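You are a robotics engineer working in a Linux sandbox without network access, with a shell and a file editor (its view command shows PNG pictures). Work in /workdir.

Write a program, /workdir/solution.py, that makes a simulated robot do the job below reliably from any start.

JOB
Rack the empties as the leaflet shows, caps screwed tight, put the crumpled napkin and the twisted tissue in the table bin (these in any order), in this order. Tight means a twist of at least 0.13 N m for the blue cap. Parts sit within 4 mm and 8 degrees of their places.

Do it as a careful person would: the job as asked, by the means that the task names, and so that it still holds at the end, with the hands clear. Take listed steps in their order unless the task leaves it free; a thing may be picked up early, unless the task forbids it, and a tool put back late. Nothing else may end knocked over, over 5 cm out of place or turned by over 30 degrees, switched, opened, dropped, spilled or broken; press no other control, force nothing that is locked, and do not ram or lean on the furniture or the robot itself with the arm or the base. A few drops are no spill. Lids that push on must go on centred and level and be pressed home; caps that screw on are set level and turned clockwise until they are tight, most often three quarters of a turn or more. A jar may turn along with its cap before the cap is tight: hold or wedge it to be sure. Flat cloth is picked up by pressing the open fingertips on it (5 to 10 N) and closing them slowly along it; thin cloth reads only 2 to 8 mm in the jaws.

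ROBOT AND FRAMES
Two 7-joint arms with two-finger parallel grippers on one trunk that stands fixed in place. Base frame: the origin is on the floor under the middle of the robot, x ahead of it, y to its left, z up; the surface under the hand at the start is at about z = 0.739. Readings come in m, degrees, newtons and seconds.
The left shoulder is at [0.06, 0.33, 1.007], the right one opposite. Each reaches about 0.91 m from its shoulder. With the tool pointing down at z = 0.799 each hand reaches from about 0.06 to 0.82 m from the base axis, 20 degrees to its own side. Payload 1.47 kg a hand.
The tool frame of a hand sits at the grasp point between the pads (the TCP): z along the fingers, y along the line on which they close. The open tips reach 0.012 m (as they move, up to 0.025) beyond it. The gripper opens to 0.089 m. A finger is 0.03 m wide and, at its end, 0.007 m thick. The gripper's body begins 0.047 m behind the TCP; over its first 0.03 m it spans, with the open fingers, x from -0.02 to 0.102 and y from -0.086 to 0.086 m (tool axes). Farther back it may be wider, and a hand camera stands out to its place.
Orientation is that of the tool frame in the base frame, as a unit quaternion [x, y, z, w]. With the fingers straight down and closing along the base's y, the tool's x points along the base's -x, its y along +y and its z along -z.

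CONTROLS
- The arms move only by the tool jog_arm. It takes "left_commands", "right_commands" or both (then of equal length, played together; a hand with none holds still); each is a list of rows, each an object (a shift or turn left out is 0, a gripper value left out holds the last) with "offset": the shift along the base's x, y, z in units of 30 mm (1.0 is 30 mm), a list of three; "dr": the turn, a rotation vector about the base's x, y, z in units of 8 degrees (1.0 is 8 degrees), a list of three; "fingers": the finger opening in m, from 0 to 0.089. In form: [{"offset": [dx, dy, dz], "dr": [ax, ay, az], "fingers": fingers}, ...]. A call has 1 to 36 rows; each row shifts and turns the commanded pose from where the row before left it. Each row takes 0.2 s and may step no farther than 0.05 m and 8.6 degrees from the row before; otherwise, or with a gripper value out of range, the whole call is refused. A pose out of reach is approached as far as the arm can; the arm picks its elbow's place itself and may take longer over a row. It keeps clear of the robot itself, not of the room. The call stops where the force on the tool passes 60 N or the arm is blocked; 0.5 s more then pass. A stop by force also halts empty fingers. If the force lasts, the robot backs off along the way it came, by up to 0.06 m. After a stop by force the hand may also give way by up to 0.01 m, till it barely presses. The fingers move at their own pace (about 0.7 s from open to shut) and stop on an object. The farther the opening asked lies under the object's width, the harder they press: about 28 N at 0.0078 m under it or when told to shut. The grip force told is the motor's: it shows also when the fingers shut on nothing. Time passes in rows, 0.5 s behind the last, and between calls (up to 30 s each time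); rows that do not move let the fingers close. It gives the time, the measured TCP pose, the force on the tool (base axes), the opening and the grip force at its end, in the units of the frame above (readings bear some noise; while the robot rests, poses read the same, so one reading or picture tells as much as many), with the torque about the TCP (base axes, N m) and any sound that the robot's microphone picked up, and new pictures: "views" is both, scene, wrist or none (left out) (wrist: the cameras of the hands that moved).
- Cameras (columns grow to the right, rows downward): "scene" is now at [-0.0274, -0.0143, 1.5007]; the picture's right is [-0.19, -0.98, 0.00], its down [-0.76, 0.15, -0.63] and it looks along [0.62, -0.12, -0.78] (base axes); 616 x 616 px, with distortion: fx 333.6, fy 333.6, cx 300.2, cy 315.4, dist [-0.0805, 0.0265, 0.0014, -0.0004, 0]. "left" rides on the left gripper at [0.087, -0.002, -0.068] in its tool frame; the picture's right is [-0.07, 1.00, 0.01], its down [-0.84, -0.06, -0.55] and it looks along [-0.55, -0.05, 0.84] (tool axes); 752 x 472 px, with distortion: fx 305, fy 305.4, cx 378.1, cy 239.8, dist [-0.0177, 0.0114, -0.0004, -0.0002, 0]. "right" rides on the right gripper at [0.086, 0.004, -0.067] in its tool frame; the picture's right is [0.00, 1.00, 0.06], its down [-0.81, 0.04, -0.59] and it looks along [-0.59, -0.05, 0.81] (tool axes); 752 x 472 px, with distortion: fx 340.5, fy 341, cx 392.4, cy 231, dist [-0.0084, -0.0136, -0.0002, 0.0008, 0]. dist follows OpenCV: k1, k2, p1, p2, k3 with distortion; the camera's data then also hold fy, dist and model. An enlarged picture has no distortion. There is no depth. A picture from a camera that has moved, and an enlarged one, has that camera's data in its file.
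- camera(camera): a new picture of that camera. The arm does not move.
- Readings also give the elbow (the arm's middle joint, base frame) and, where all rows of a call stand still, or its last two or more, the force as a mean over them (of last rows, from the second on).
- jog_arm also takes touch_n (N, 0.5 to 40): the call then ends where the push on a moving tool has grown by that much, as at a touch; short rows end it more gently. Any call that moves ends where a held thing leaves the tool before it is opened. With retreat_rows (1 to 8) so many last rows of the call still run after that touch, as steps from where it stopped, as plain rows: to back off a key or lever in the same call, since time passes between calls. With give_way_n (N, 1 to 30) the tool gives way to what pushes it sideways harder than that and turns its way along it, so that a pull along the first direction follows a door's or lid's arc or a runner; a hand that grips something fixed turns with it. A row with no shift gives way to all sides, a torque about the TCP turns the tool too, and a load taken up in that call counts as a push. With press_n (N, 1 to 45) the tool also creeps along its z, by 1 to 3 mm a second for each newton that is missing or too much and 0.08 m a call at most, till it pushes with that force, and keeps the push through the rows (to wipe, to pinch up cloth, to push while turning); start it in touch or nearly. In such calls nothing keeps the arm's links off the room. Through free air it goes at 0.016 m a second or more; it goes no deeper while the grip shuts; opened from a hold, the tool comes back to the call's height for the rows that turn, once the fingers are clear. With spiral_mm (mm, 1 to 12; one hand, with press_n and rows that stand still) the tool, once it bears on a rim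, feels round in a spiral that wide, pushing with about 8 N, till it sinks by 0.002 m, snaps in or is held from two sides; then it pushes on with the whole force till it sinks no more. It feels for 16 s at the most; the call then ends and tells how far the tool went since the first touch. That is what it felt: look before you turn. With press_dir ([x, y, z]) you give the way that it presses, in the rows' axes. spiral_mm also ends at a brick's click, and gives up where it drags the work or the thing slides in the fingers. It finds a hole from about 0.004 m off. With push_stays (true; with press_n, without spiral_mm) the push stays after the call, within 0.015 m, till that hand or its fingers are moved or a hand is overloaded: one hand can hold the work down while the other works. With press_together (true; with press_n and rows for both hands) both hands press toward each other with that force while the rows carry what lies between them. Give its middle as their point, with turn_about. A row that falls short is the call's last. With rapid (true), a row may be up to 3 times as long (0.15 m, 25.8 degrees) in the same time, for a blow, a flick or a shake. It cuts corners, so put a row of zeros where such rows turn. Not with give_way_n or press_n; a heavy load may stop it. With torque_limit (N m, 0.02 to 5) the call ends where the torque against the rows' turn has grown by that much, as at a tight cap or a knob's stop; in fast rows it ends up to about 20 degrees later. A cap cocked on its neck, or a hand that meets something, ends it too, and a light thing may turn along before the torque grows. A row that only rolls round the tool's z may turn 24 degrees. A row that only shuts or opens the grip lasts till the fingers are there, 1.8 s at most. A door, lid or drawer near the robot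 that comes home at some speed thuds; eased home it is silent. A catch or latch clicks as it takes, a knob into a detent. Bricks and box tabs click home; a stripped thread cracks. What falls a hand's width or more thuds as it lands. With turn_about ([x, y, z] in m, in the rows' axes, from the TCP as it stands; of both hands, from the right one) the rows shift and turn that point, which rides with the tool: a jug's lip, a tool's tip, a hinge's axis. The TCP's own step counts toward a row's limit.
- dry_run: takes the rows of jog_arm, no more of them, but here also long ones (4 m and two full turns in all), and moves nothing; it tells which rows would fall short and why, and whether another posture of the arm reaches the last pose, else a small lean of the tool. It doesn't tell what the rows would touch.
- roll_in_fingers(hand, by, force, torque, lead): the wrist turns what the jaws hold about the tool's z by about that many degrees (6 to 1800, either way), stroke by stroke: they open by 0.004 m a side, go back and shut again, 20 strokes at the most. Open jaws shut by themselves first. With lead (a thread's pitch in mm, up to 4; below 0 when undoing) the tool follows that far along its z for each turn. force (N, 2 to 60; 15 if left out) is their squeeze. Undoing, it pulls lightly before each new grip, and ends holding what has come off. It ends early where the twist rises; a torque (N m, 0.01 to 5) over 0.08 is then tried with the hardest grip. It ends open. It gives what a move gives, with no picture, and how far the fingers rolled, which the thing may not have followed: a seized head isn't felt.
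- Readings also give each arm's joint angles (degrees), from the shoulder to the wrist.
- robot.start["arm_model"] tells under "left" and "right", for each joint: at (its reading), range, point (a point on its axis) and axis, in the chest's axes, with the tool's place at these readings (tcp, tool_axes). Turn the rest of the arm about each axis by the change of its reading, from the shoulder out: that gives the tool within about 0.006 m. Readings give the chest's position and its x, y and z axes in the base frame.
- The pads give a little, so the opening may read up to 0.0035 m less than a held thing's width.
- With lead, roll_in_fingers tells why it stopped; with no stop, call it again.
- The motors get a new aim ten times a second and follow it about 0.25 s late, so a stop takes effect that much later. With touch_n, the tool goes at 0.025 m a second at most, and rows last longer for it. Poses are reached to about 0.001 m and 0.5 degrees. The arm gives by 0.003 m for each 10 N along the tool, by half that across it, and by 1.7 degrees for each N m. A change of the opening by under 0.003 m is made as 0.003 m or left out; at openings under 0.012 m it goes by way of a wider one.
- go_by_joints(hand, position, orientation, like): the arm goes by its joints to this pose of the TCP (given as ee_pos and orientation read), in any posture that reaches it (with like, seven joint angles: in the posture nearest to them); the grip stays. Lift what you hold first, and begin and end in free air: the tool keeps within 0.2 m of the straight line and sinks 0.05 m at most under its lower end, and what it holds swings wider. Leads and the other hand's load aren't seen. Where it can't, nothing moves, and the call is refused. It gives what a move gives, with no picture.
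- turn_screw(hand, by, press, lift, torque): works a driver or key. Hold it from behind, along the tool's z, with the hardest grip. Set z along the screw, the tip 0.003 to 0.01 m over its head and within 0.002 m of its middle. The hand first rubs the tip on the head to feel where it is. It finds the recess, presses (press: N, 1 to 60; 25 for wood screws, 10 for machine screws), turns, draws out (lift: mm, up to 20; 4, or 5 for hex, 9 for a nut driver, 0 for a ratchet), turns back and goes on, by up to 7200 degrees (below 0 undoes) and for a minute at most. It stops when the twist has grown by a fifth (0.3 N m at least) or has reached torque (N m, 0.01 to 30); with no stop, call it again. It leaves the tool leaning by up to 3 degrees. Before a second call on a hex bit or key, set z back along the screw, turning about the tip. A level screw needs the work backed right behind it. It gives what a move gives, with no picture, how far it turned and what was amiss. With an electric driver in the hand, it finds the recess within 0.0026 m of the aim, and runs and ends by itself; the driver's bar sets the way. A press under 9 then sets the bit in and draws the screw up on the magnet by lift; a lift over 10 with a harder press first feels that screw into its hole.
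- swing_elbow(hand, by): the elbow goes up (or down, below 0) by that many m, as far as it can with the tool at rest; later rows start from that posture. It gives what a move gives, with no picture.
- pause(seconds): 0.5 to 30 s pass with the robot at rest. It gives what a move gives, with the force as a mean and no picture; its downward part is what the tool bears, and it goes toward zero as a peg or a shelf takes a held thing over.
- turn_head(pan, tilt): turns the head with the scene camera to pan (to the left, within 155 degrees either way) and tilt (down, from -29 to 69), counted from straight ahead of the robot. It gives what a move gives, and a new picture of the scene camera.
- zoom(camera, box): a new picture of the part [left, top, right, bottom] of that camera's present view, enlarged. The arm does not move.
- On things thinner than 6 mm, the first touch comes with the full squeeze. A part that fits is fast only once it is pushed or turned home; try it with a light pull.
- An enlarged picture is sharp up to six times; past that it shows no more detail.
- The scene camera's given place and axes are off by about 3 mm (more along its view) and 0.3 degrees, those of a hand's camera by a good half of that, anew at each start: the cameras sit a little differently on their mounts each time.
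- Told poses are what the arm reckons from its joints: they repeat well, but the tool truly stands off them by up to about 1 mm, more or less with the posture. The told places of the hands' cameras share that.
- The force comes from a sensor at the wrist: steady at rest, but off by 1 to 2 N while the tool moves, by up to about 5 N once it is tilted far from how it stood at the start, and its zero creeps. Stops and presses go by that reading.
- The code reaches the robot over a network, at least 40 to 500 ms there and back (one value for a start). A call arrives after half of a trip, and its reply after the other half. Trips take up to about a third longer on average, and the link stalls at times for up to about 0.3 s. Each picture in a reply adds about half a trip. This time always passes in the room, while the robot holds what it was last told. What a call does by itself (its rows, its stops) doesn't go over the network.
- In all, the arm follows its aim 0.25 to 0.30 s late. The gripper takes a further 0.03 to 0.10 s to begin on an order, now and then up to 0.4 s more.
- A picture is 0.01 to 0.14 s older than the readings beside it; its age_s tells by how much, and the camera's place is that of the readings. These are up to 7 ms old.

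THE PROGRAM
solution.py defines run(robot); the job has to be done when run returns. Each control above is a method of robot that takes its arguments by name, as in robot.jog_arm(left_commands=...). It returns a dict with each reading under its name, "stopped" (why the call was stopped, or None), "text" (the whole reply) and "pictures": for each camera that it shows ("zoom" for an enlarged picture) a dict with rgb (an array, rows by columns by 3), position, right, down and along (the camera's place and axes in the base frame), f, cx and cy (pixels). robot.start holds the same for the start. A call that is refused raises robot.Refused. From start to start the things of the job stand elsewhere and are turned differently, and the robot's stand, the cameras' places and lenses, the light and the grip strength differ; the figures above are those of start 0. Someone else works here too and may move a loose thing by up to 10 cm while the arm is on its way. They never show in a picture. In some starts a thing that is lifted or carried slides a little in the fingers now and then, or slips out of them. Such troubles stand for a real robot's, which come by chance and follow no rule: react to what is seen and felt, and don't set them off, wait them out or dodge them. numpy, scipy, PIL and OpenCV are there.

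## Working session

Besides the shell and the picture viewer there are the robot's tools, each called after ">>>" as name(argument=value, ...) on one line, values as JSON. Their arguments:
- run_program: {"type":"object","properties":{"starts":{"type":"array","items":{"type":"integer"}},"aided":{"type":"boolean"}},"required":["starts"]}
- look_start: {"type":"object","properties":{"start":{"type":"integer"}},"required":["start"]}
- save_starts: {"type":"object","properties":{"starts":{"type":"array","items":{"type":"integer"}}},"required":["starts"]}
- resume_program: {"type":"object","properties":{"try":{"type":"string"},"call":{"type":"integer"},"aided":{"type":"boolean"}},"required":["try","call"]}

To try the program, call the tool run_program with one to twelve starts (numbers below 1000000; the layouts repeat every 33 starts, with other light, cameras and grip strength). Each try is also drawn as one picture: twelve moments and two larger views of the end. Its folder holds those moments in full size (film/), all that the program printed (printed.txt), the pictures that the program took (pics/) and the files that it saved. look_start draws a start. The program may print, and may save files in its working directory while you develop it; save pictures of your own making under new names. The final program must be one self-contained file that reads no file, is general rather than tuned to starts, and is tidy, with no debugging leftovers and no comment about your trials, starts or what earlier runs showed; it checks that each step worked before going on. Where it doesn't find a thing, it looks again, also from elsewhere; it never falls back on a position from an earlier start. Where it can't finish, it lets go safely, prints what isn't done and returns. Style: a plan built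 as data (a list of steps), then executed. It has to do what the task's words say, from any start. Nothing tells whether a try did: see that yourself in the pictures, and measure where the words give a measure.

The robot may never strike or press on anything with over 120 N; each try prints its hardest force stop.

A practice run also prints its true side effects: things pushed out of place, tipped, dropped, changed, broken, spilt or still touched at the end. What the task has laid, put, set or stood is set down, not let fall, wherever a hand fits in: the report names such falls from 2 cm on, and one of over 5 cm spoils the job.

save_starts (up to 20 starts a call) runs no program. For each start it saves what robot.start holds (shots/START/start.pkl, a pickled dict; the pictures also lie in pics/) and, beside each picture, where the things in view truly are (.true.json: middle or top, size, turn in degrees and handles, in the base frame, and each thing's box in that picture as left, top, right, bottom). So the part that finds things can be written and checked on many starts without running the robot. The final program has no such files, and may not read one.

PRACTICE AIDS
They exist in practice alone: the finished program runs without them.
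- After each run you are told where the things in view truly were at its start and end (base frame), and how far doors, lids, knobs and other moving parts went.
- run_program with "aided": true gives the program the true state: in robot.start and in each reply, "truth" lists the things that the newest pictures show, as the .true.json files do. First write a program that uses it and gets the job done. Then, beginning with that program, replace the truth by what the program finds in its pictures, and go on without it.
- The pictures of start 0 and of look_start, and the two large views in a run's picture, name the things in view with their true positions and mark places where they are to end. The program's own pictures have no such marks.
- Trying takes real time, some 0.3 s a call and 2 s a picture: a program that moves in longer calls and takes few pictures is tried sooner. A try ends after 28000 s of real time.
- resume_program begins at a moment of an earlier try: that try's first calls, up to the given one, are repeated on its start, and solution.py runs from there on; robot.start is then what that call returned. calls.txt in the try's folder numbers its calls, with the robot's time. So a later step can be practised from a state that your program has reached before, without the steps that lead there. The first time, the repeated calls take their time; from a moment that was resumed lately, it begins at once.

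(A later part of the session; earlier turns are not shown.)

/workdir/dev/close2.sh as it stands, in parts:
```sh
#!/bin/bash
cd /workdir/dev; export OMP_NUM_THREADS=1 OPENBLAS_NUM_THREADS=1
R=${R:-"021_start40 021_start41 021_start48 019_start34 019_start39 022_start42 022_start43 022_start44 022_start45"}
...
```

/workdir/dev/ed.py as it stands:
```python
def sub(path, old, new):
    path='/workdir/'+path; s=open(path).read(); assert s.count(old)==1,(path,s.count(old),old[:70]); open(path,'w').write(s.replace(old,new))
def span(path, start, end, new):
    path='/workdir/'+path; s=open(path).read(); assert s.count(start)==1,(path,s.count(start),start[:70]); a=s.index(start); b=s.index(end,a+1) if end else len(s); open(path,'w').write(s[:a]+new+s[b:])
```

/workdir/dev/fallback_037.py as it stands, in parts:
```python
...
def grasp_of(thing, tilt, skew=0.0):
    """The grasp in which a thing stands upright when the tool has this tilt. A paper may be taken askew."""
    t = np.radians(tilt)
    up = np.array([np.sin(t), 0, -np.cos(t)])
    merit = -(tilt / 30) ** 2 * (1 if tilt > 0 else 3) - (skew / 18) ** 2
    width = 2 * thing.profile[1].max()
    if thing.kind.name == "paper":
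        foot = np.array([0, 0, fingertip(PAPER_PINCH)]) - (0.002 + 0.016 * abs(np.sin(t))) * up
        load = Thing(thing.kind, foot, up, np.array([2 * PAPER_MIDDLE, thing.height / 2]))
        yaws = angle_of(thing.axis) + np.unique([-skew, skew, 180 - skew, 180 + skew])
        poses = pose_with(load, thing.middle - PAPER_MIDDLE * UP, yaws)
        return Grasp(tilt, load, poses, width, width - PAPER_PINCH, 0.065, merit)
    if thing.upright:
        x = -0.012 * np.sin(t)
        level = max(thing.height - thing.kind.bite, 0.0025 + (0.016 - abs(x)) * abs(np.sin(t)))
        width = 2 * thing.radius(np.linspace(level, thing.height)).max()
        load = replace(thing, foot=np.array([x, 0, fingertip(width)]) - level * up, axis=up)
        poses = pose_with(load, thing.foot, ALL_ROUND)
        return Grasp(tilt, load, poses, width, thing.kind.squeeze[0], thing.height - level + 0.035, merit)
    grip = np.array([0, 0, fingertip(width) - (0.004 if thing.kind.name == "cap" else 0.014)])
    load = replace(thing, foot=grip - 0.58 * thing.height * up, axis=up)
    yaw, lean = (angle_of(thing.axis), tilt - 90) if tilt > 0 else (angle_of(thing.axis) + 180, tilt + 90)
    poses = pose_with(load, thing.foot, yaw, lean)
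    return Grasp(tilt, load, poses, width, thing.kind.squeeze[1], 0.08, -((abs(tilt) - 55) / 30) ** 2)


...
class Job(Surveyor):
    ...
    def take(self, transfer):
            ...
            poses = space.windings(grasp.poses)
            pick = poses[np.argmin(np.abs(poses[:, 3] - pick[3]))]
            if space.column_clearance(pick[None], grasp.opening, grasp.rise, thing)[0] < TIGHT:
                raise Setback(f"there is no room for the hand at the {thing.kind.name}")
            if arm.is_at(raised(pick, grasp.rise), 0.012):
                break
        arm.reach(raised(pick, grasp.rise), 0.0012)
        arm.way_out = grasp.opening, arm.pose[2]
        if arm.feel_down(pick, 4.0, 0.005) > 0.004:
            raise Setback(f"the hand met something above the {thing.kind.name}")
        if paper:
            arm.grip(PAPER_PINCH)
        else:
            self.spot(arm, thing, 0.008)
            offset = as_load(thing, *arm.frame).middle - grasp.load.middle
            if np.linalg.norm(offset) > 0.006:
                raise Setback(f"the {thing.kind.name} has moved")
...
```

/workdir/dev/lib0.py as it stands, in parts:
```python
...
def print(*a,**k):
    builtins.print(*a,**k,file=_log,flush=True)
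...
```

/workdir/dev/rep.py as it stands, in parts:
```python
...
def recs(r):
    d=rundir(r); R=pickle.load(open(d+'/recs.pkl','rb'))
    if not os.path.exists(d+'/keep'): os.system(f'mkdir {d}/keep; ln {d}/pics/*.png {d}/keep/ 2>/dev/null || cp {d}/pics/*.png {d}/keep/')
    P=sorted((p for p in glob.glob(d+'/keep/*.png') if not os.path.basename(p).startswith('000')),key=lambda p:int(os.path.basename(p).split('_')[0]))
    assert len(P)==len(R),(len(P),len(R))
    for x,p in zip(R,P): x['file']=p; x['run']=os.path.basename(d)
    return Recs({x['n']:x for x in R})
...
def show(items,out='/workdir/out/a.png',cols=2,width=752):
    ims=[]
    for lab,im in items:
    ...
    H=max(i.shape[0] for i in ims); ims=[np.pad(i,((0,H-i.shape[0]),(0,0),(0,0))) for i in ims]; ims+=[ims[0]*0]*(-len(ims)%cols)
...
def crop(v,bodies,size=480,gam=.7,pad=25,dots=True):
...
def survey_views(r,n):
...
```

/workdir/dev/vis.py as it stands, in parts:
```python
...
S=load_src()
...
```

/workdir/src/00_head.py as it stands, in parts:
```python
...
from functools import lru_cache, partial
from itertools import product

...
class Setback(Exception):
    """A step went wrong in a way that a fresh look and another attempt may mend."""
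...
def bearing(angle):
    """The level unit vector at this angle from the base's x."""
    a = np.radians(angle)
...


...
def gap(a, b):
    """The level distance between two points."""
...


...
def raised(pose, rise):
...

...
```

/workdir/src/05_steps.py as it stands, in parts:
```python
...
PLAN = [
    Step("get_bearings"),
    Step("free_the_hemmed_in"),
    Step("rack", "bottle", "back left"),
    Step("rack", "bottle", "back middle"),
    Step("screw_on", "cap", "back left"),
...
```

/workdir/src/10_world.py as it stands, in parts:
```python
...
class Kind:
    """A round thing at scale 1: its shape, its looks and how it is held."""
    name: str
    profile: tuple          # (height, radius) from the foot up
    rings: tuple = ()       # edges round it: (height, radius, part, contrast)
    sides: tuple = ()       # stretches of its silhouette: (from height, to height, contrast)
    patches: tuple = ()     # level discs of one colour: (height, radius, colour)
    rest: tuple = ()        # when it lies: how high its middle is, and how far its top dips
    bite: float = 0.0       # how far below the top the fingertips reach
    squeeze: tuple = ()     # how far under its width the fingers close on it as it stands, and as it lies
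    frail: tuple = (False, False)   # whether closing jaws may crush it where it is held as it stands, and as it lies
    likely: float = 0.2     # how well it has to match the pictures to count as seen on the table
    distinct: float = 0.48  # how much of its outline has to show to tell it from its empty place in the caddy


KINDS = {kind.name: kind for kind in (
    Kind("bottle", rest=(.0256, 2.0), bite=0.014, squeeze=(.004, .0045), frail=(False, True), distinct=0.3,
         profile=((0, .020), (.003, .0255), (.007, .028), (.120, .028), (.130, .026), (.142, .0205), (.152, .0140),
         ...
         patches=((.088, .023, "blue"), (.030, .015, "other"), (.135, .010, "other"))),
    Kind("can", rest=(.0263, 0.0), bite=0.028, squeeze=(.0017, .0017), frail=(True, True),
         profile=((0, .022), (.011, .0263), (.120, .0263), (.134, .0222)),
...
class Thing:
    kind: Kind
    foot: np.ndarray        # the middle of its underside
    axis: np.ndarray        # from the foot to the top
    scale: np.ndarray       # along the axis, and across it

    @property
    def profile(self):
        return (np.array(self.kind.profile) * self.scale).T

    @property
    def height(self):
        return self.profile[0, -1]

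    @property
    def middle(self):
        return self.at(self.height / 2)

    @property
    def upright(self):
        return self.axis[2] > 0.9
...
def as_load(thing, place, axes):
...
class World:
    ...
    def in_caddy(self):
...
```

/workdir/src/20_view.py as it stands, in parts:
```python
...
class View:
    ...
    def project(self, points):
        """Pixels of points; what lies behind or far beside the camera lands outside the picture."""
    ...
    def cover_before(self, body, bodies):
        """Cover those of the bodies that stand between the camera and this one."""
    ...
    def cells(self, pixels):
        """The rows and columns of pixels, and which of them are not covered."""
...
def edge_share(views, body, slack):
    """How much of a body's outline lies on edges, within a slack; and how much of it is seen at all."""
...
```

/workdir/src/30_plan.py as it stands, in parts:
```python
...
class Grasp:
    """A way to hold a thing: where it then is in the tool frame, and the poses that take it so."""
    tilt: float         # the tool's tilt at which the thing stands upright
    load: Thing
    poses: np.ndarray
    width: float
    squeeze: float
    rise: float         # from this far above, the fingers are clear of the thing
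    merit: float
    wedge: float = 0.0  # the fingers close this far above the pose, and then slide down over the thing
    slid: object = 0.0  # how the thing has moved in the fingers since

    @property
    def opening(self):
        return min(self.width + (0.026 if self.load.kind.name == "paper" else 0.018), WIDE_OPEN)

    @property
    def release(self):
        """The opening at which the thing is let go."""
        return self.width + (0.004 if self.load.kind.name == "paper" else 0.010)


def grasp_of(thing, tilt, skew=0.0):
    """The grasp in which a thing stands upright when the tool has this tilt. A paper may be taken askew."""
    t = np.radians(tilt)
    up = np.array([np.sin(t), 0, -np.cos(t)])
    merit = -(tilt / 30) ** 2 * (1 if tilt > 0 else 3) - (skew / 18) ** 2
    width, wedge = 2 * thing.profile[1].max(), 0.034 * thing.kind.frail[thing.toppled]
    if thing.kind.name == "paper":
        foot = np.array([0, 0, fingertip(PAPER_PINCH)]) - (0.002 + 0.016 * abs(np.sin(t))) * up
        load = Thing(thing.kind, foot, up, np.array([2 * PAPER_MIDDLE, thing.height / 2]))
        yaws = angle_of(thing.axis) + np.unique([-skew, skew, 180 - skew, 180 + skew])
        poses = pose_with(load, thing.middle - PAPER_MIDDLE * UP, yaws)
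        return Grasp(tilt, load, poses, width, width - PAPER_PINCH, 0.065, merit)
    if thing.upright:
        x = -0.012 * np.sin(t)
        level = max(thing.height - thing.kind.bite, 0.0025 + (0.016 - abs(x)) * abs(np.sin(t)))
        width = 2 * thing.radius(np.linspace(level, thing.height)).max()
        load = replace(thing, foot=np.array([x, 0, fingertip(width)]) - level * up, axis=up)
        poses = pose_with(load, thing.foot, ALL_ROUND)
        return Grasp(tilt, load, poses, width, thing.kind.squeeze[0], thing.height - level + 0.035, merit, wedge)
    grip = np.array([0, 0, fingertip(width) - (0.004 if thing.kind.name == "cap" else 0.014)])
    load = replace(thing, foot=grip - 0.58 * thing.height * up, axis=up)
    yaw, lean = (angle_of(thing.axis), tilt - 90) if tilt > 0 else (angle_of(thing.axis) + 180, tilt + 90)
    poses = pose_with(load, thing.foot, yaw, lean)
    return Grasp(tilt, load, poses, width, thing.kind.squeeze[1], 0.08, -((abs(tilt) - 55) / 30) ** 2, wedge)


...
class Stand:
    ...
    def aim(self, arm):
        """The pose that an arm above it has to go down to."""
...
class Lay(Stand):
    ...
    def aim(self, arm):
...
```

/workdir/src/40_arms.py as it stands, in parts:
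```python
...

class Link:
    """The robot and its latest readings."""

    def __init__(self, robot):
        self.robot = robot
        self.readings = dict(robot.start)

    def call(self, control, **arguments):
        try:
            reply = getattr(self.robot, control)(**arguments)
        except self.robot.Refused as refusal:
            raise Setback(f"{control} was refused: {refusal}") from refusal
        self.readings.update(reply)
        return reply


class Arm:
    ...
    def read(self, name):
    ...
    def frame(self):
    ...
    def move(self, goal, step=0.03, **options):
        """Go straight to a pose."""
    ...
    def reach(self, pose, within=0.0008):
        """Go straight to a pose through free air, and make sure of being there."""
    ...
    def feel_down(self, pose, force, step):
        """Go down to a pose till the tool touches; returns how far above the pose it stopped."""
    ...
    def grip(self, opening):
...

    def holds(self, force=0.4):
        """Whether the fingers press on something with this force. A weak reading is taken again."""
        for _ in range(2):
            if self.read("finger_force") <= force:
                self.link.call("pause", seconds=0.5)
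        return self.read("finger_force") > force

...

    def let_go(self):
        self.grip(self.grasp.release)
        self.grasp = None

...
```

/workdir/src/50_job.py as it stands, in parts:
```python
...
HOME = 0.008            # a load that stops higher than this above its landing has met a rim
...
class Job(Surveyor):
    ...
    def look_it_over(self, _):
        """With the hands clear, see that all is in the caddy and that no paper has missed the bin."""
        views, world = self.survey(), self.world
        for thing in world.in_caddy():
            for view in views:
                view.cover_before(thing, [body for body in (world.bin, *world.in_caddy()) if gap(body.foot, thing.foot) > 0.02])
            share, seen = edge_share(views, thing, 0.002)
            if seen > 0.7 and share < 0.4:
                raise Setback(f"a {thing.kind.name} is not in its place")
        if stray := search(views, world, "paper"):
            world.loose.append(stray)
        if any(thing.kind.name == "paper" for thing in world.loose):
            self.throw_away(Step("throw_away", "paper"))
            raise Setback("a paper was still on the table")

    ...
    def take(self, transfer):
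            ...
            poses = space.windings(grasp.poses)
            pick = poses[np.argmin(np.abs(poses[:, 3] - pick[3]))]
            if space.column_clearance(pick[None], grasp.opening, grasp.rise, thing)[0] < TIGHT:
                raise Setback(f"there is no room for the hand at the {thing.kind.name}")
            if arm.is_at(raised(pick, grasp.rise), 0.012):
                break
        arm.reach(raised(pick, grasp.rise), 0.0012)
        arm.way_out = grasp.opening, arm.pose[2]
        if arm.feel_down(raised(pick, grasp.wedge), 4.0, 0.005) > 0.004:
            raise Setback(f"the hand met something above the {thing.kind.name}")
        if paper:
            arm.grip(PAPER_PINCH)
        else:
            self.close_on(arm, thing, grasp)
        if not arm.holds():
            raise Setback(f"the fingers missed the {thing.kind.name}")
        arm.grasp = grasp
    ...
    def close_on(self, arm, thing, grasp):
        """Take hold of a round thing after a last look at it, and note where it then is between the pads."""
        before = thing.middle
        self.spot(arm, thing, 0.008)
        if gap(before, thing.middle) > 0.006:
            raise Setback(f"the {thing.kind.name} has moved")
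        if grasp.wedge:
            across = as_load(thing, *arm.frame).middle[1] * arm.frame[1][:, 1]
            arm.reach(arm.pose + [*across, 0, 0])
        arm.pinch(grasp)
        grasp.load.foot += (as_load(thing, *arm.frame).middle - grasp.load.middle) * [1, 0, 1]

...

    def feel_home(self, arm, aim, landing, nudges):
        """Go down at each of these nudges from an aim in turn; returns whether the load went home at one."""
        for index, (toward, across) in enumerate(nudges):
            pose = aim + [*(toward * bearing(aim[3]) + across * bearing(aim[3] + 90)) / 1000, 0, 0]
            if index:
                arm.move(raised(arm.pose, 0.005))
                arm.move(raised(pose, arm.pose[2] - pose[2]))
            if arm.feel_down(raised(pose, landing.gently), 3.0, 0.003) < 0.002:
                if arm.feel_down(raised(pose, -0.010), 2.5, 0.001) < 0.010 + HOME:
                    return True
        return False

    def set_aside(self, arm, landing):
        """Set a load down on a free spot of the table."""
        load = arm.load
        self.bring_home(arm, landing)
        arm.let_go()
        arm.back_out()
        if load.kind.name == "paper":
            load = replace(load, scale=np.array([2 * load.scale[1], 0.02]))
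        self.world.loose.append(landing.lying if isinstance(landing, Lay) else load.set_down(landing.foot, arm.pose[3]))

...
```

```bash
cd /workdir/dev; cat > /tmp/e.py <<'EOF'
import sys; sys.path.insert(0,'/workdir/dev')
from ed import *
sub('src/10_world.py','''    squeeze: tuple = ()     # how far under its width the fingers close on it as it stands, and as it lies
    frail: tuple = (False, False)   # whether closing jaws may crush it where it is held as it stands, and as it lies
''','''    squeeze: tuple = ()     # how far under its width the fingers first close on it as it stands, and as it lies
    hold: float = 1.3       # the grip force that is enough to carry it
''')
sub('src/10_world.py','squeeze=(.004, .0045), frail=(False, True), distinct=0.3','squeeze=(.0011, .0020), distinct=0.3')
sub('src/10_world.py','squeeze=(.0017, .0017), frail=(True, True),','squeeze=(.0001, .0001), hold=0.9,')
sub('src/30_plan.py','''    wedge: float = 0.0  # the fingers close this far above the pose, and then slide down over the thing
''','')
sub('src/30_plan.py','width, wedge = 2 * thing.profile[1].max(), 0.034 * thing.kind.frail[thing.toppled]','width = 2 * thing.profile[1].max()')
sub('src/30_plan.py','+ 0.035, merit, wedge)','+ 0.035, merit)')
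sub('src/30_plan.py','/ 30) ** 2, wedge)','/ 30) ** 2)')
span('src/40_arms.py','    def holds(self','    def let_go','''    def forces(self, count):
        """Up to so many readings of the grip force, which flickers while it is light."""
        for index in range(count):
            if index:
                self.link.call("pause", seconds=0.5)
            yield float(self.read("finger_force"))

    def holds(self):
        return any(force > 0.35 for force in self.forces(8))

    def pinch(self, grasp):
        """Take hold of a thing just firmly enough.

        Jaws that close well under the width of a thin wall crush it, so they come a little closer at each go.
        """
        for go in range(12):
            opening, enough = grasp.width - grasp.squeeze - 0.0005 * go, max(grasp.load.kind.hold - 0.1 * go, 0.6)
            self.grip(max(self.opening, opening + 0.005))
            self.grip(opening)
            forces = list(takewhile(lambda force: force > 0.35, self.forces(1 if self.firm else 4)))
            if self.firm or (len(forces) == 4 and np.mean(forces) > enough):
                return
        raise Setback(f"the fingers missed the {grasp.load.kind.name}")

''')
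sub('src/40_arms.py','''    @property
    def load(self):''','''    @property
    def firm(self):
        """Whether it grips so hard that a touch does not shift its load."""
        return self.read("finger_force") > 2.5

    @property
    def load(self):''')
sub('src/00_head.py','from itertools import product','from itertools import product, takewhile')
sub('src/50_job.py','arm.feel_down(raised(pick, grasp.wedge), 4.0, 0.005)','arm.feel_down(pick, 4.0, 0.005)')
sub('src/50_job.py','''        if grasp.wedge:
            across = as_load(thing, *arm.frame).middle[1] * arm.frame[1][:, 1]
            arm.reach(arm.pose + [*across, 0, 0])
''','')
span('src/50_job.py','    def feel_home','    def set_aside','''    def feel_home(self, arm, aim, landing, nudges):
        """Go down at each of these nudges from an aim in turn; returns whether the load was felt to go home."""
        touch = 2.8 if arm.firm else 1.4
        for index, (toward, across) in enumerate(nudges):
            pose = aim + [*(toward * bearing(aim[3]) + across * bearing(aim[3] + 90)) / 1000, 0, 0]
            if index:
                arm.move(raised(arm.pose, 0.005))
                arm.move(raised(pose, arm.pose[2] - pose[2]))
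            if arm.feel_down(raised(pose, landing.gently), touch, 0.003) < 0.002:
                above = arm.feel_down(raised(pose, -0.010), touch, 0.001) - 0.010
                if above < HOME:
                    return above > -0.008
        return False

''')
EOF
python /tmp/e.py; cat ed.py; cd ..; grep -n "wedge\|frail\|holds(" src/*.py; cat dev/hooks.py | head -120
```

```text
def sub(path, old, new):
    path='/workdir/'+path; s=open(path).read(); assert s.count(old)==1,(path,s.count(old),old[:70]); open(path,'w').write(s.replace(old,new))
def span(path, start, end, new):
    path='/workdir/'+path; s=open(path).read(); assert s.count(start)==1,(path,s.count(start),start[:70]); a=s.index(start); b=s.index(end,a+1) if end else len(s); open(path,'w').write(s[:a]+new+s[b:])
src/40_arms.py:101:            if stopped and not ("left the tool" in stopped and self.holds()):
src/40_arms.py:139:    def holds(self):
src/50_job.py:158:            arm.grasp = arm.grasp if arm.holds() else None
src/50_job.py:261:        if arm.holds():
src/50_job.py:334:        if not arm.holds():
src/50_job.py:353:        if not arm.holds():
import numpy as np, pickle, time, builtins, traceback, copy, os
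from scipy.spatial.transform import Rotation
NAMES={'bottle':'drained bottle','can':'drained can','glass':'used tumbler','cup':'paper cup','cap':'blue cap','bin':'table bin','paper':('crumpled napkin','twisted tissue'),'caddy':'clearing caddy'}
def mm(v): return '['+' '.join(f'{x*1000:.1f}' for x in v)+']'
def ps(p): return '('+' '.join(f'{x:.3f}' for x in p[:3])+''.join(f' {x:.0f}' for x in p[3:])+')'
def install(G):
    f=open('log.txt','w'); fc=open('moves.txt','w'); st={'n':0,'truth':[],'last':{}, 'job':None,'pics':0,'t0':time.time()}; recs=[]
    def log(*a):
        for o in (f,fc): builtins.print(f'[{st["n"]}]',*a,file=o,flush=True)
    def pr(*a):
        log('>>',*a)
        if a[0]=='Not done:': builtins.print(a[0],a[1][:40])
    G['print']=pr
    def truth(name,p):
        c=[t for t in st['truth'] if t['name'] in NAMES[name] and 'centre' in t]
        return min(c,key=lambda t:np.linalg.norm(np.array(t['centre'])-p),default=None)
    def err(th):
        if th is None: return 'None'
        t=truth(th.kind.name,th.middle)
        if not t: return 'at'+ps(th.middle)
        return 'err'+mm(th.middle-t['centre'])+(f' tilt {t.get("tilt")}/{np.degrees(np.arccos(np.clip(th.axis[2],-1,1))):.1f}' if t.get('tilt') is not None else '')
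    def cerr(c):
        t=truth('caddy',c.place)
        return ('err'+mm(c.point([0,0,.02])-t['centre'])+f' yaw {G["wrap"](c.yaw-90-t["yaw"]):.1f} s {c.scale:.3f}/{max(t["size"])/.27:.3f}') if t else ps(c.place)+f' {c.yaw:.1f} {c.scale:.3f}'
    def after(owner,name,fn):
        orig=owner[name] if isinstance(owner,dict) else getattr(owner,name)
        def w(*a,**k):
            r=orig(*a,**k)
            try: fn(r,*a,**k)
            except Exception as e: log('HOOK Error',name,repr(e))
            return r
        owner.__setitem__(name,w) if isinstance(owner,dict) else setattr(owner,name,w)
    def call(r,link,control,**k):
        st['n']+=1
        if r.get('truth') and r.get('pictures'):
            st['truth']=r['truth']
            for t in r['truth']:
                if 'centre' not in t: continue
                c=np.array(t['centre']); seen=st.setdefault('seen',{}).setdefault(t['name'],[]); d=min((np.linalg.norm(c-o) for o in seen),default=0)
                if d>.008 and st['job'].world.done and not any(a.grasp and np.linalg.norm(a.pose[:3]-c)<.13 and t['name'] in NAMES[a.load.kind.name] for a in st['job'].arms.values()): log('  !!NEW',t['name'],ps(c),t.get('tilt'),f'{d*1000:.0f}')
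                if d>.001 or not seen: seen.append(c)
        if control in('camera','zoom'):
            st['pics']+=1; builtins.print(f'[{st["n"]}]',control,k,file=fc,flush=True)
            pic=dict(next(iter(r['pictures'].values()))); pic.pop('rgb'); j=st['job']
            w=j.world; T=lambda t:t and (t.kind.name,t.foot.copy(),t.axis.copy(),t.scale.copy()); F=lambda c:c and (c.place.copy(),c.yaw,c.scale)
            recs.append(dict(n=st['n'],cam=k['camera'],zoom=control=='zoom',pic=pic,truth=r.get('truth'),readings={a:b for a,b in link.readings.items() if a.startswith(('left','right'))},
              camera=copy.deepcopy(j.cameras[k['camera']].__dict__),table=w.table and copy.deepcopy((w.table.centre,w.table.yaw,w.table.half)),caddy=F(w.caddy),leaflet=F(w.leaflet),bin=T(w.bin),loose=[T(t) for t in w.loose],done=[G['PLAN'].index(s) for s in w.done],loads={h:T(a.load) for h,a in j.arms.items()}))
            return
        h=st['h']=k.get('hand') or ('left' if 'left_commands' in k else 'right' if 'right_commands' in k else st.get('h','left')); a=st['job'].arms[h]
        rows=k.get(h+'_commands',[]); opt={x:(np.round(y,4).tolist()) for x,y in k.items() if x in('touch_n','press_n','torque_limit','spiral_mm')}
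        extra=[l for l in r['text'].split('\n') if not l.startswith(('left_','right_','clock','chest','head')) and 'joints allow' not in l and l!=r['stopped'] and control!='swing_elbow']
        builtins.print(f'[{st["n"]}] {r["clock"]}',h[0],control if control!='jog_arm' else f'{len(rows)}r',opt or '',ps(a.pose),'F',r[h+'_ft_force'],'T',r[h+'_torque'],'w',r[h+'_grip_width'],r[h+'_finger_force'],'q',np.round(r[h+'_joint angles']).astype(int).tolist(),(r['stopped'] or '')[:90],' | '.join(extra)[:300],file=fc,flush=True)
        if st['job'].world.table: st['wall']=min(st.get('wall',1),float(st['job'].world.table.distance(a.read('elbow'))))
        if extra: builtins.print(f'[{st["n"]}] TEXT',' | '.join(extra)[:200],file=f,flush=True)
    after(G['Link'],'call',call)
    def tag(what):
        if recs: recs[-1].setdefault('tags',[]).append(what)
    def fn(r,views,thing,spread):
        if len(views)==1: log('  near','neck' if thing.kind is G['NECK'] else thing.kind.name,f'q={r[1]:.2f}',err(r[0]),'moved',mm((r[0].middle-thing.middle)[:2]))
    after(G,'find_near',fn)
    after(G,'find_close',lambda r,view,thing,spread,*a:tag(('spot',thing.kind.name,thing.middle.copy(),spread)) if thing in st['job'].world.loose+[st['job'].world.bin] else None)
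    def fl(r,view,load,place,axes):
        b=G['carried'](r,place,axes); log('  load',load.kind.name,f'q={G["edge_share"]([view],b,.0005)[0]:.2f}',err(b),'dfoot',mm(r.foot-load.foot)); tag(('load',))
    after(G,'find_load',fl)
    after(G,'follow_caddy',lambda r,views,c,*a:(log('  caddy',f'q={r[1]:.2f}',cerr(r[0])),tag(('caddy',))))
    after(G,'search',lambda r,v,w,name:log('  search',name,r and ps(r.middle),'lying' if r and r.toppled else '',f'{G["match"](v,r):.2f}' if r and name!='paper' else '') if w.done or r is None else None)
    def mu(r,view,cap):
        sp=cap.radius(0)*G['bearing'](G['ALL_ROUND']); rim,ins=(view.log[...,1][view.cells(view.project(cap.at(cap.height)+np.multiply.outer(p,sp)))[0]] for p in ((0.85,0.93),(0.6,0.7)))
        log('  mouth',r,f'{np.percentile(rim.max(0)-ins.mean(0),30):.2f}',err(cap))
    after(G,'is_mouth_up',mu)
    J=G['Job']
    def sv(r,j,*a,**k):
        st['truth']=[t for x in recs[-8:] for t in (x['truth'] or [])]
        es=[(np.linalg.norm((t.middle-truth(t.kind.name,t.middle)['centre'])[:2]),t.kind.name) for t in j.world.loose+[j.world.bin] if t and truth(t.kind.name,t.middle)]
        log('  survey',k or '','missing',dict(j.world.missing()),' '.join(f'{n[:3]}{e*1000:.0f}' for e,n in es)); tag(('survey',))
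    after(J,'survey',sv)
    def lvl():
        z=[t['foot_top_z'][0] for x in recs[:9] for t in (x['truth'] or []) if t['name'] in('blue cap','drained can','used tumbler','paper cup') and 'foot_top_z' in t]
        return np.mean(z) if z else 0
    after(J,'touch_table',lambda r,j:log('  level',f'{j.world.level:.4f} true {lvl():.4f}'))
    after(J,'true_up_cameras',lambda r,j:log('  trued',cerr(j.world.caddy),*(n+mm(c.mount) for n,c in j.cameras.items())))
    after(G,'next_transfer',lambda r,*a:log('  transfer',r and f'{r.side} {r.thing.kind.name} tilt {r.grasp.tilt} pick{ps(r.pick)} -> {type(r.landing).__name__}{ps(r.landing.foot)}'))
    def sits(r,j,step,view):
        log('  sits',bool(r),'model',err(j.world.racked(step))); tag(('sits',G['PLAN'].index(step)))
    after(J,'sits',sits)
    A=G['Arm']
    after(A,'feel_down',lambda r,a,p,force,step:log(f'  down short {r*1000:.1f}') if step<0.002 or abs(r)>0.0015 else None)
    after(A,'twist',lambda r,a,c,ang,press,tq:log(f'  twist {r[0]:.0f}/{ang:.0f} press {press:.0f} stop {r[1]} z {a.pose[2]:.4f} F',a.read('ft_force'),'Tz',a.read('torque')[2]))
    after(A,'grip',lambda r,a,w:log(f'  grip {w*1000:.1f} -> {a.opening*1000:.1f} {a.read("finger_force")}N') if a.way_out and not a.grasp and w<a.way_out[0]-0.004 else None)
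    init=J.__init__
    def ji(s,robot): init(s,robot); st['job']=s
    J.__init__=ji
    orig=G['run']
    def run(robot):
        try: orig(robot)
        except Exception as e: log(traceback.format_exc()); builtins.print('CRASHED',repr(e))
        finally:
            log('END elbow-wall',round(st.get('wall',1),3),'pics',st['pics'],'real',round(time.time()-st['t0']),'cpu',round(time.process_time()),'clock',st['job'].link.readings.get('clock'),'MB',__import__('resource').getrusage(0).ru_maxrss//1024); pickle.dump(recs,open('recs.pkl','wb'))
    return run
```

```bash
cd /workdir/dev; cat > /tmp/e.py <<'EOF'
import sys; sys.path.insert(0,'/workdir/dev')
from ed import *
span('src/40_arms.py','    def holds(self','    def let_go','''    def holds(self):
        return any(force > FAINT for force in self.forces(8))

    def pinch(self, grasp):
        """Take hold of a thing just firmly enough.

        Jaws that close well under the width of a thin wall crush it, so they come a little closer at each go.
        """
        for go in range(12):
            opening, enough = grasp.width - grasp.squeeze - 0.0005 * go, max(grasp.load.kind.hold - 0.1 * go, 0.6)
            self.grip(max(self.opening, opening + 0.005))
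            self.grip(opening)
            if self.firm or sum(takewhile(lambda force: force > FAINT, self.forces(4))) / 4 > enough:
                return
        raise Setback(f"the fingers missed the {grasp.load.kind.name}")

''')
sub('src/40_arms.py','''class Link:
''','''FAINT, FIRM = 0.35, 2.5     # grip forces: the least that is no noise, and one at which a touch shifts no load


class Link:
''')
sub('src/40_arms.py','''        """Whether it grips so hard that a touch does not shift its load."""
        return self.read("finger_force") > 2.5''','''        return self.read("finger_force") > FIRM''')
EOF
python /tmp/e.py; cd ..; dev/build; cat runs/063*/moves.txt | grep -o "w 0.08[0-9]* [0-9.]*" | awk '{print $3}' | sort | uniq -c; cat dev/rep.py; grep -n "survey\|>>" runs/063_start52/log.txt | tail -22 | head -8
```

```text
2157 solution.py
    189 0.0
    193 0.1
     25 0.2
from vis import *
import pickle,glob,os
from dataclasses import replace
from hooks import NAMES,mm,ps
def rundir(r): return sorted(glob.glob(f'/workdir/runs/{r}*'),key=len)[0]
class Recs(dict):
    def __missing__(s,n): return s[max(k for k in s if k<=n)]
import functools
@functools.lru_cache(None)
def recs(r):
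    d=rundir(r); R=pickle.load(open(d+'/recs.pkl','rb'))
    if not os.path.exists(d+'/keep'): os.system(f'mkdir {d}/keep; ln {d}/pics/*.png {d}/keep/ 2>/dev/null || cp {d}/pics/*.png {d}/keep/')
    P=sorted((p for p in glob.glob(d+'/keep/*.png') if not os.path.basename(p).startswith('000')),key=lambda p:int(os.path.basename(p).split('_')[0]))
    assert len(P)==len(R),(len(P),len(R))
    for x,p in zip(R,P): x['file']=p; x['run']=os.path.basename(d)
    return Recs({x['n']:x for x in R})
T=lambda t:t and S.Thing(S.KINDS[t[0]],*t[1:])
def arms_of(x):
    link=type('L',(),{})(); link.readings=x['readings']
    return {h:S.Arm(link,h) for h in S.SIDES}
def view(x,cam=None):
    p=dict(x['pic']); p['rgb']=cv2.imread(x['file'])[:,:,::-1]
    return S.View(cam or S.Camera(**x['camera']),p,[q for a in arms_of(x).values() for q in a.parts(x['cam'])])
def world(x):
    return S.World(S.Table(*x['table']),x['caddy'] and S.Caddy(*x['caddy']),x['leaflet'] and S.Leaflet(*x['leaflet']),T(x['bin']),[T(t) for t in x['loose']],[S.PLAN[i] for i in x['done']])
def true_thing(x,name,near,s=None):
    c=[t for t in x['truth'] or [] if t['name'] in NAMES[name] and 'centre' in t]
    t=min(c,key=lambda t:np.linalg.norm(np.array(t['centre'])-near),default=None)
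    if not t or np.linalg.norm(np.array(t['centre'])-near)>.04: return None
    th=S.Thing(S.KINDS[name],np.zeros(3),S.UP,np.full(2,s or x['caddy'][2])); th.foot=np.array(t['centre'])-th.middle; th.t=t
    return th
def show(items,out='/workdir/out/a.png',cols=2,width=752):
    ims=[]
    for lab,im in items:
        im=cv2.resize(im,(width,int(im.shape[0]*width/im.shape[1])),interpolation=cv2.INTER_AREA if im.shape[1]>width else cv2.INTER_LINEAR); cv2.putText(im,str(lab),(3,14),0,.5,(0,255,255)); ims.append(im)
    H=max(i.shape[0] for i in ims); ims=[np.pad(i,((0,H-i.shape[0]),(0,0),(0,0))) for i in ims]; ims+=[ims[0]*0]*(-len(ims)%cols)
    cv2.imwrite(out,np.vstack([np.hstack(ims[i:i+cols]) for i in range(0,len(ims),cols)]))
def crop(v,bodies,size=480,gam=.7,pad=25,dots=True):
    px=np.clip(np.vstack([v.project(b.skin()) for b in bodies]),0,v.size); c=(px.min(0)+px.max(0))/2; h=(px.max(0)-px.min(0)).max()/2+pad; k=size/2/h
    im=(255*(np.clip(np.exp(v.log)-6,0,255)/255)**gam).astype(np.uint8)[:,:,::-1].copy()
    im=cv2.warpAffine(im,np.array([[k,0,size/2-k*c[0]],[0,k,size/2-k*c[1]]]),(size,size),flags=cv2.INTER_CUBIC)
    for b,col in zip(bodies,((0,255,0),(255,0,255),(0,255,255))):
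        if not dots: break
        if getattr(b,'kind',None) and not b.kind.rings: cv2.polylines(im,[cv2.convexHull(((v.project(b.skin())-c)*k+size/2).astype(np.int32))],True,col,1); continue
        p,n,sh,_=v.trace(b,0)
        for q in p[sh]: cv2.circle(im,tuple(np.round((q-c)*k+size/2).astype(int).tolist()),1,col,-1)
    return im
if __name__=='__main__':
    R=recs(sys.argv[1]); items=[]
    for n in sys.argv[2:]:
        x=R[int(n)]; v=view(x); w=world(x); a=arms_of(x)
        items.append((n,draw(v,w.bodies()+[S.carried(T(l),*a[h].frame) for h,l in x['loads'].items() if l])))
    show(items,cols=2 if len(items)<5 else 3,width=752 if len(items)<5 else 600)
def survey_views(r,n):
    R=recs(r); ks=[k for k in R if k<=n][-8:]; xs=[R[k] for k in ks]; later=[x for k,x in R.items() if k>n]
    vs=[view(x) for x in xs]; return [v for v,x in zip(vs,xs) if x['zoom']]+[v for v,x in zip(vs,xs) if not x['zoom']][1:], world(xs[-1]), xs
154:[407] >> Done: throw away paper
156:[423]   survey  missing {} 
157:[423] >> look it over: a bottle is not in its place
159:[435]   survey {'thorough': False} missing {} 
161:[443]   survey  missing {} 
162:[443] >> look it over: a bottle is not in its place
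164:[484]   survey {'thorough': True} missing {} 
166:[492]   survey  missing {} 
```

```bash
cd /workdir/dev; cat > t_over.py <<'EOF'
from rep import *
for r in sys.argv[1:]:
    try:
        R=recs(r)
    except Exception as e: print(r,'skip'); continue
    ns=[n for n,x in R.items() if ('survey',) in x.get('tags',[]) and 11 in x['done']][:1]
    n0=[n for n,x in R.items() if ('survey',) in x.get('tags',[]) and not x['done']][-1:]
    o=[]
    for n in ns+n0:
        vs,w,xs=survey_views(r,n); w.done=S.PLAN[:12]; oo=[]
        for th in w.in_caddy():
            for v in vs: v.cover_before(th,[b for b in (w.bin,*w.in_caddy()) if S.gap(b.foot,th.foot)>.02])
            sh,seen=S.edge_share(vs,th,.002); oo.append(f'{th.kind.name[:3]}{sh:.2f}/{seen:.1f}')
        o.append(' '.join(oo))
        if os.environ.get('SHOW') and n in ns:
            show([(i,crop(v,w.in_caddy()[:2],400)) for i,v in enumerate(vs) if v.cells(v.project(w.caddy.place))[1]],cols=4,width=400)
    print(r,*o,sep='\n   ')
EOF
SHOW=1 python t_over.py 063_start52; python t_over.py 063_start34 063_start66 063_start71 063_start73; ls -d ../runs/*/keep | tr '\n' ' '
```

```text
063_start52
   bot0.38/1.8 bot0.45/1.9 cap0.95/2.7 cap0.96/2.7 can0.86/3.9 gla0.67/3.5 gla0.56/3.7 cup0.87/3.4
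   bot0.14/1.8 bot0.15/1.9 cap0.15/2.7 cap0.12/2.7 can0.26/3.9 gla0.51/3.5 gla0.50/3.7 cup0.46/3.4
063_start34
   bot0.48/1.7 bot0.48/2.3 cap0.96/2.7 cap0.93/2.7 can0.74/3.7 gla0.60/3.5 gla0.50/3.7 cup0.89/3.4
   bot0.11/1.7 bot0.15/2.3 cap0.15/2.7 cap0.17/2.7 can0.33/3.7 gla0.52/3.5 gla0.49/3.7 cup0.50/3.4
063_start66
   bot0.46/1.9 bot0.43/1.8 cap0.88/2.7 cap0.87/2.7 can0.86/3.8 gla0.64/3.7 gla0.60/3.5 cup0.85/3.7
   bot0.19/1.9 bot0.17/1.8 cap0.12/2.7 cap0.20/2.7 can0.22/3.8 gla0.52/3.7 gla0.48/3.5 cup0.45/3.7
063_start71
   bot0.47/1.8 bot0.47/1.6 cap0.89/2.7 cap0.96/2.7 can0.87/3.1 gla0.66/3.7 gla0.63/3.4 cup0.84/3.3
   bot0.13/1.8 bot0.15/1.6 cap0.19/2.7 cap0.21/2.7 can0.38/3.1 gla0.52/3.7 gla0.50/3.4 cup0.35/3.3
063_start73
   bot0.46/1.9 bot0.45/1.8 cap0.95/2.7 cap0.96/2.7 can0.87/3.1 gla0.62/3.7 gla0.60/3.4 cup0.91/3.4
   bot0.14/1.9 bot0.13/1.8 cap0.09/2.7 cap0.11/2.7 can0.20/3.1 gla0.58/3.7 gla0.51/3.4 cup0.37/3.4
../runs/017_start0/keep ../runs/018_start0/keep ../runs/018_start35/keep ../runs/018_start9/keep ../runs/019_start34/keep ../runs/019_start35/keep ../runs/019_start36/keep ../runs/019_start37/keep ../runs/019_start38/keep ../runs/019_start39/keep ../runs/021_start40/keep ../runs/021_start41/keep ../runs/021_start48/keep ../runs/022_start42/keep ../runs/022_start43/keep ../runs/022_start44/keep ../runs/022_start45/keep ../runs/024_start42/keep ../runs/024_start44/keep ../runs/024_start49/keep ../runs/024_start50/keep ../runs/024_start51/keep ../runs/036_start34/keep ../runs/036_start44/keep ../runs/036_start46/keep ../runs/036_start47/keep ../runs/036_start49/keep ../runs/036_start52/keep ../runs/063_start34/keep ../runs/063_start52/keep ../runs/063_start66/keep ../runs/063_start71/keep ../runs/063_start73/keep 
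```

View /workdir/out/a.png

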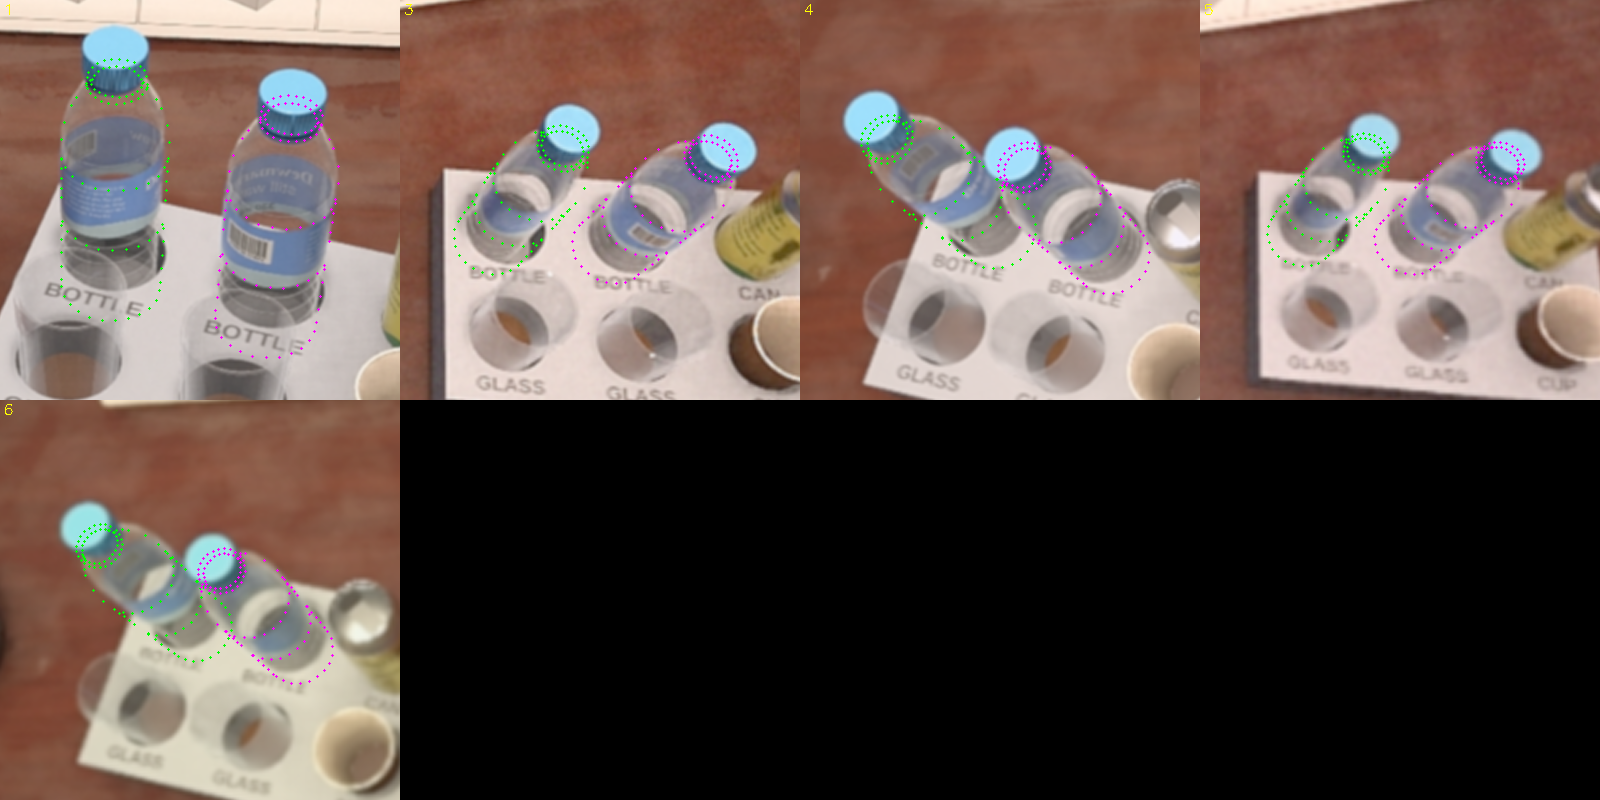

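```bash
cd /workdir/dev; python - <<'EOF'
from ed import *
sub('src/50_job.py','if seen > 0.7 and share < 0.4:','if seen > 0.7 and share < thing.kind.distinct - 0.08:')
EOF
cd ..; dev/build; df -h /workdir | tail -1
```

```text
2157 solution.py
/dev/vda        252G  5.2G   76G   7% /
```

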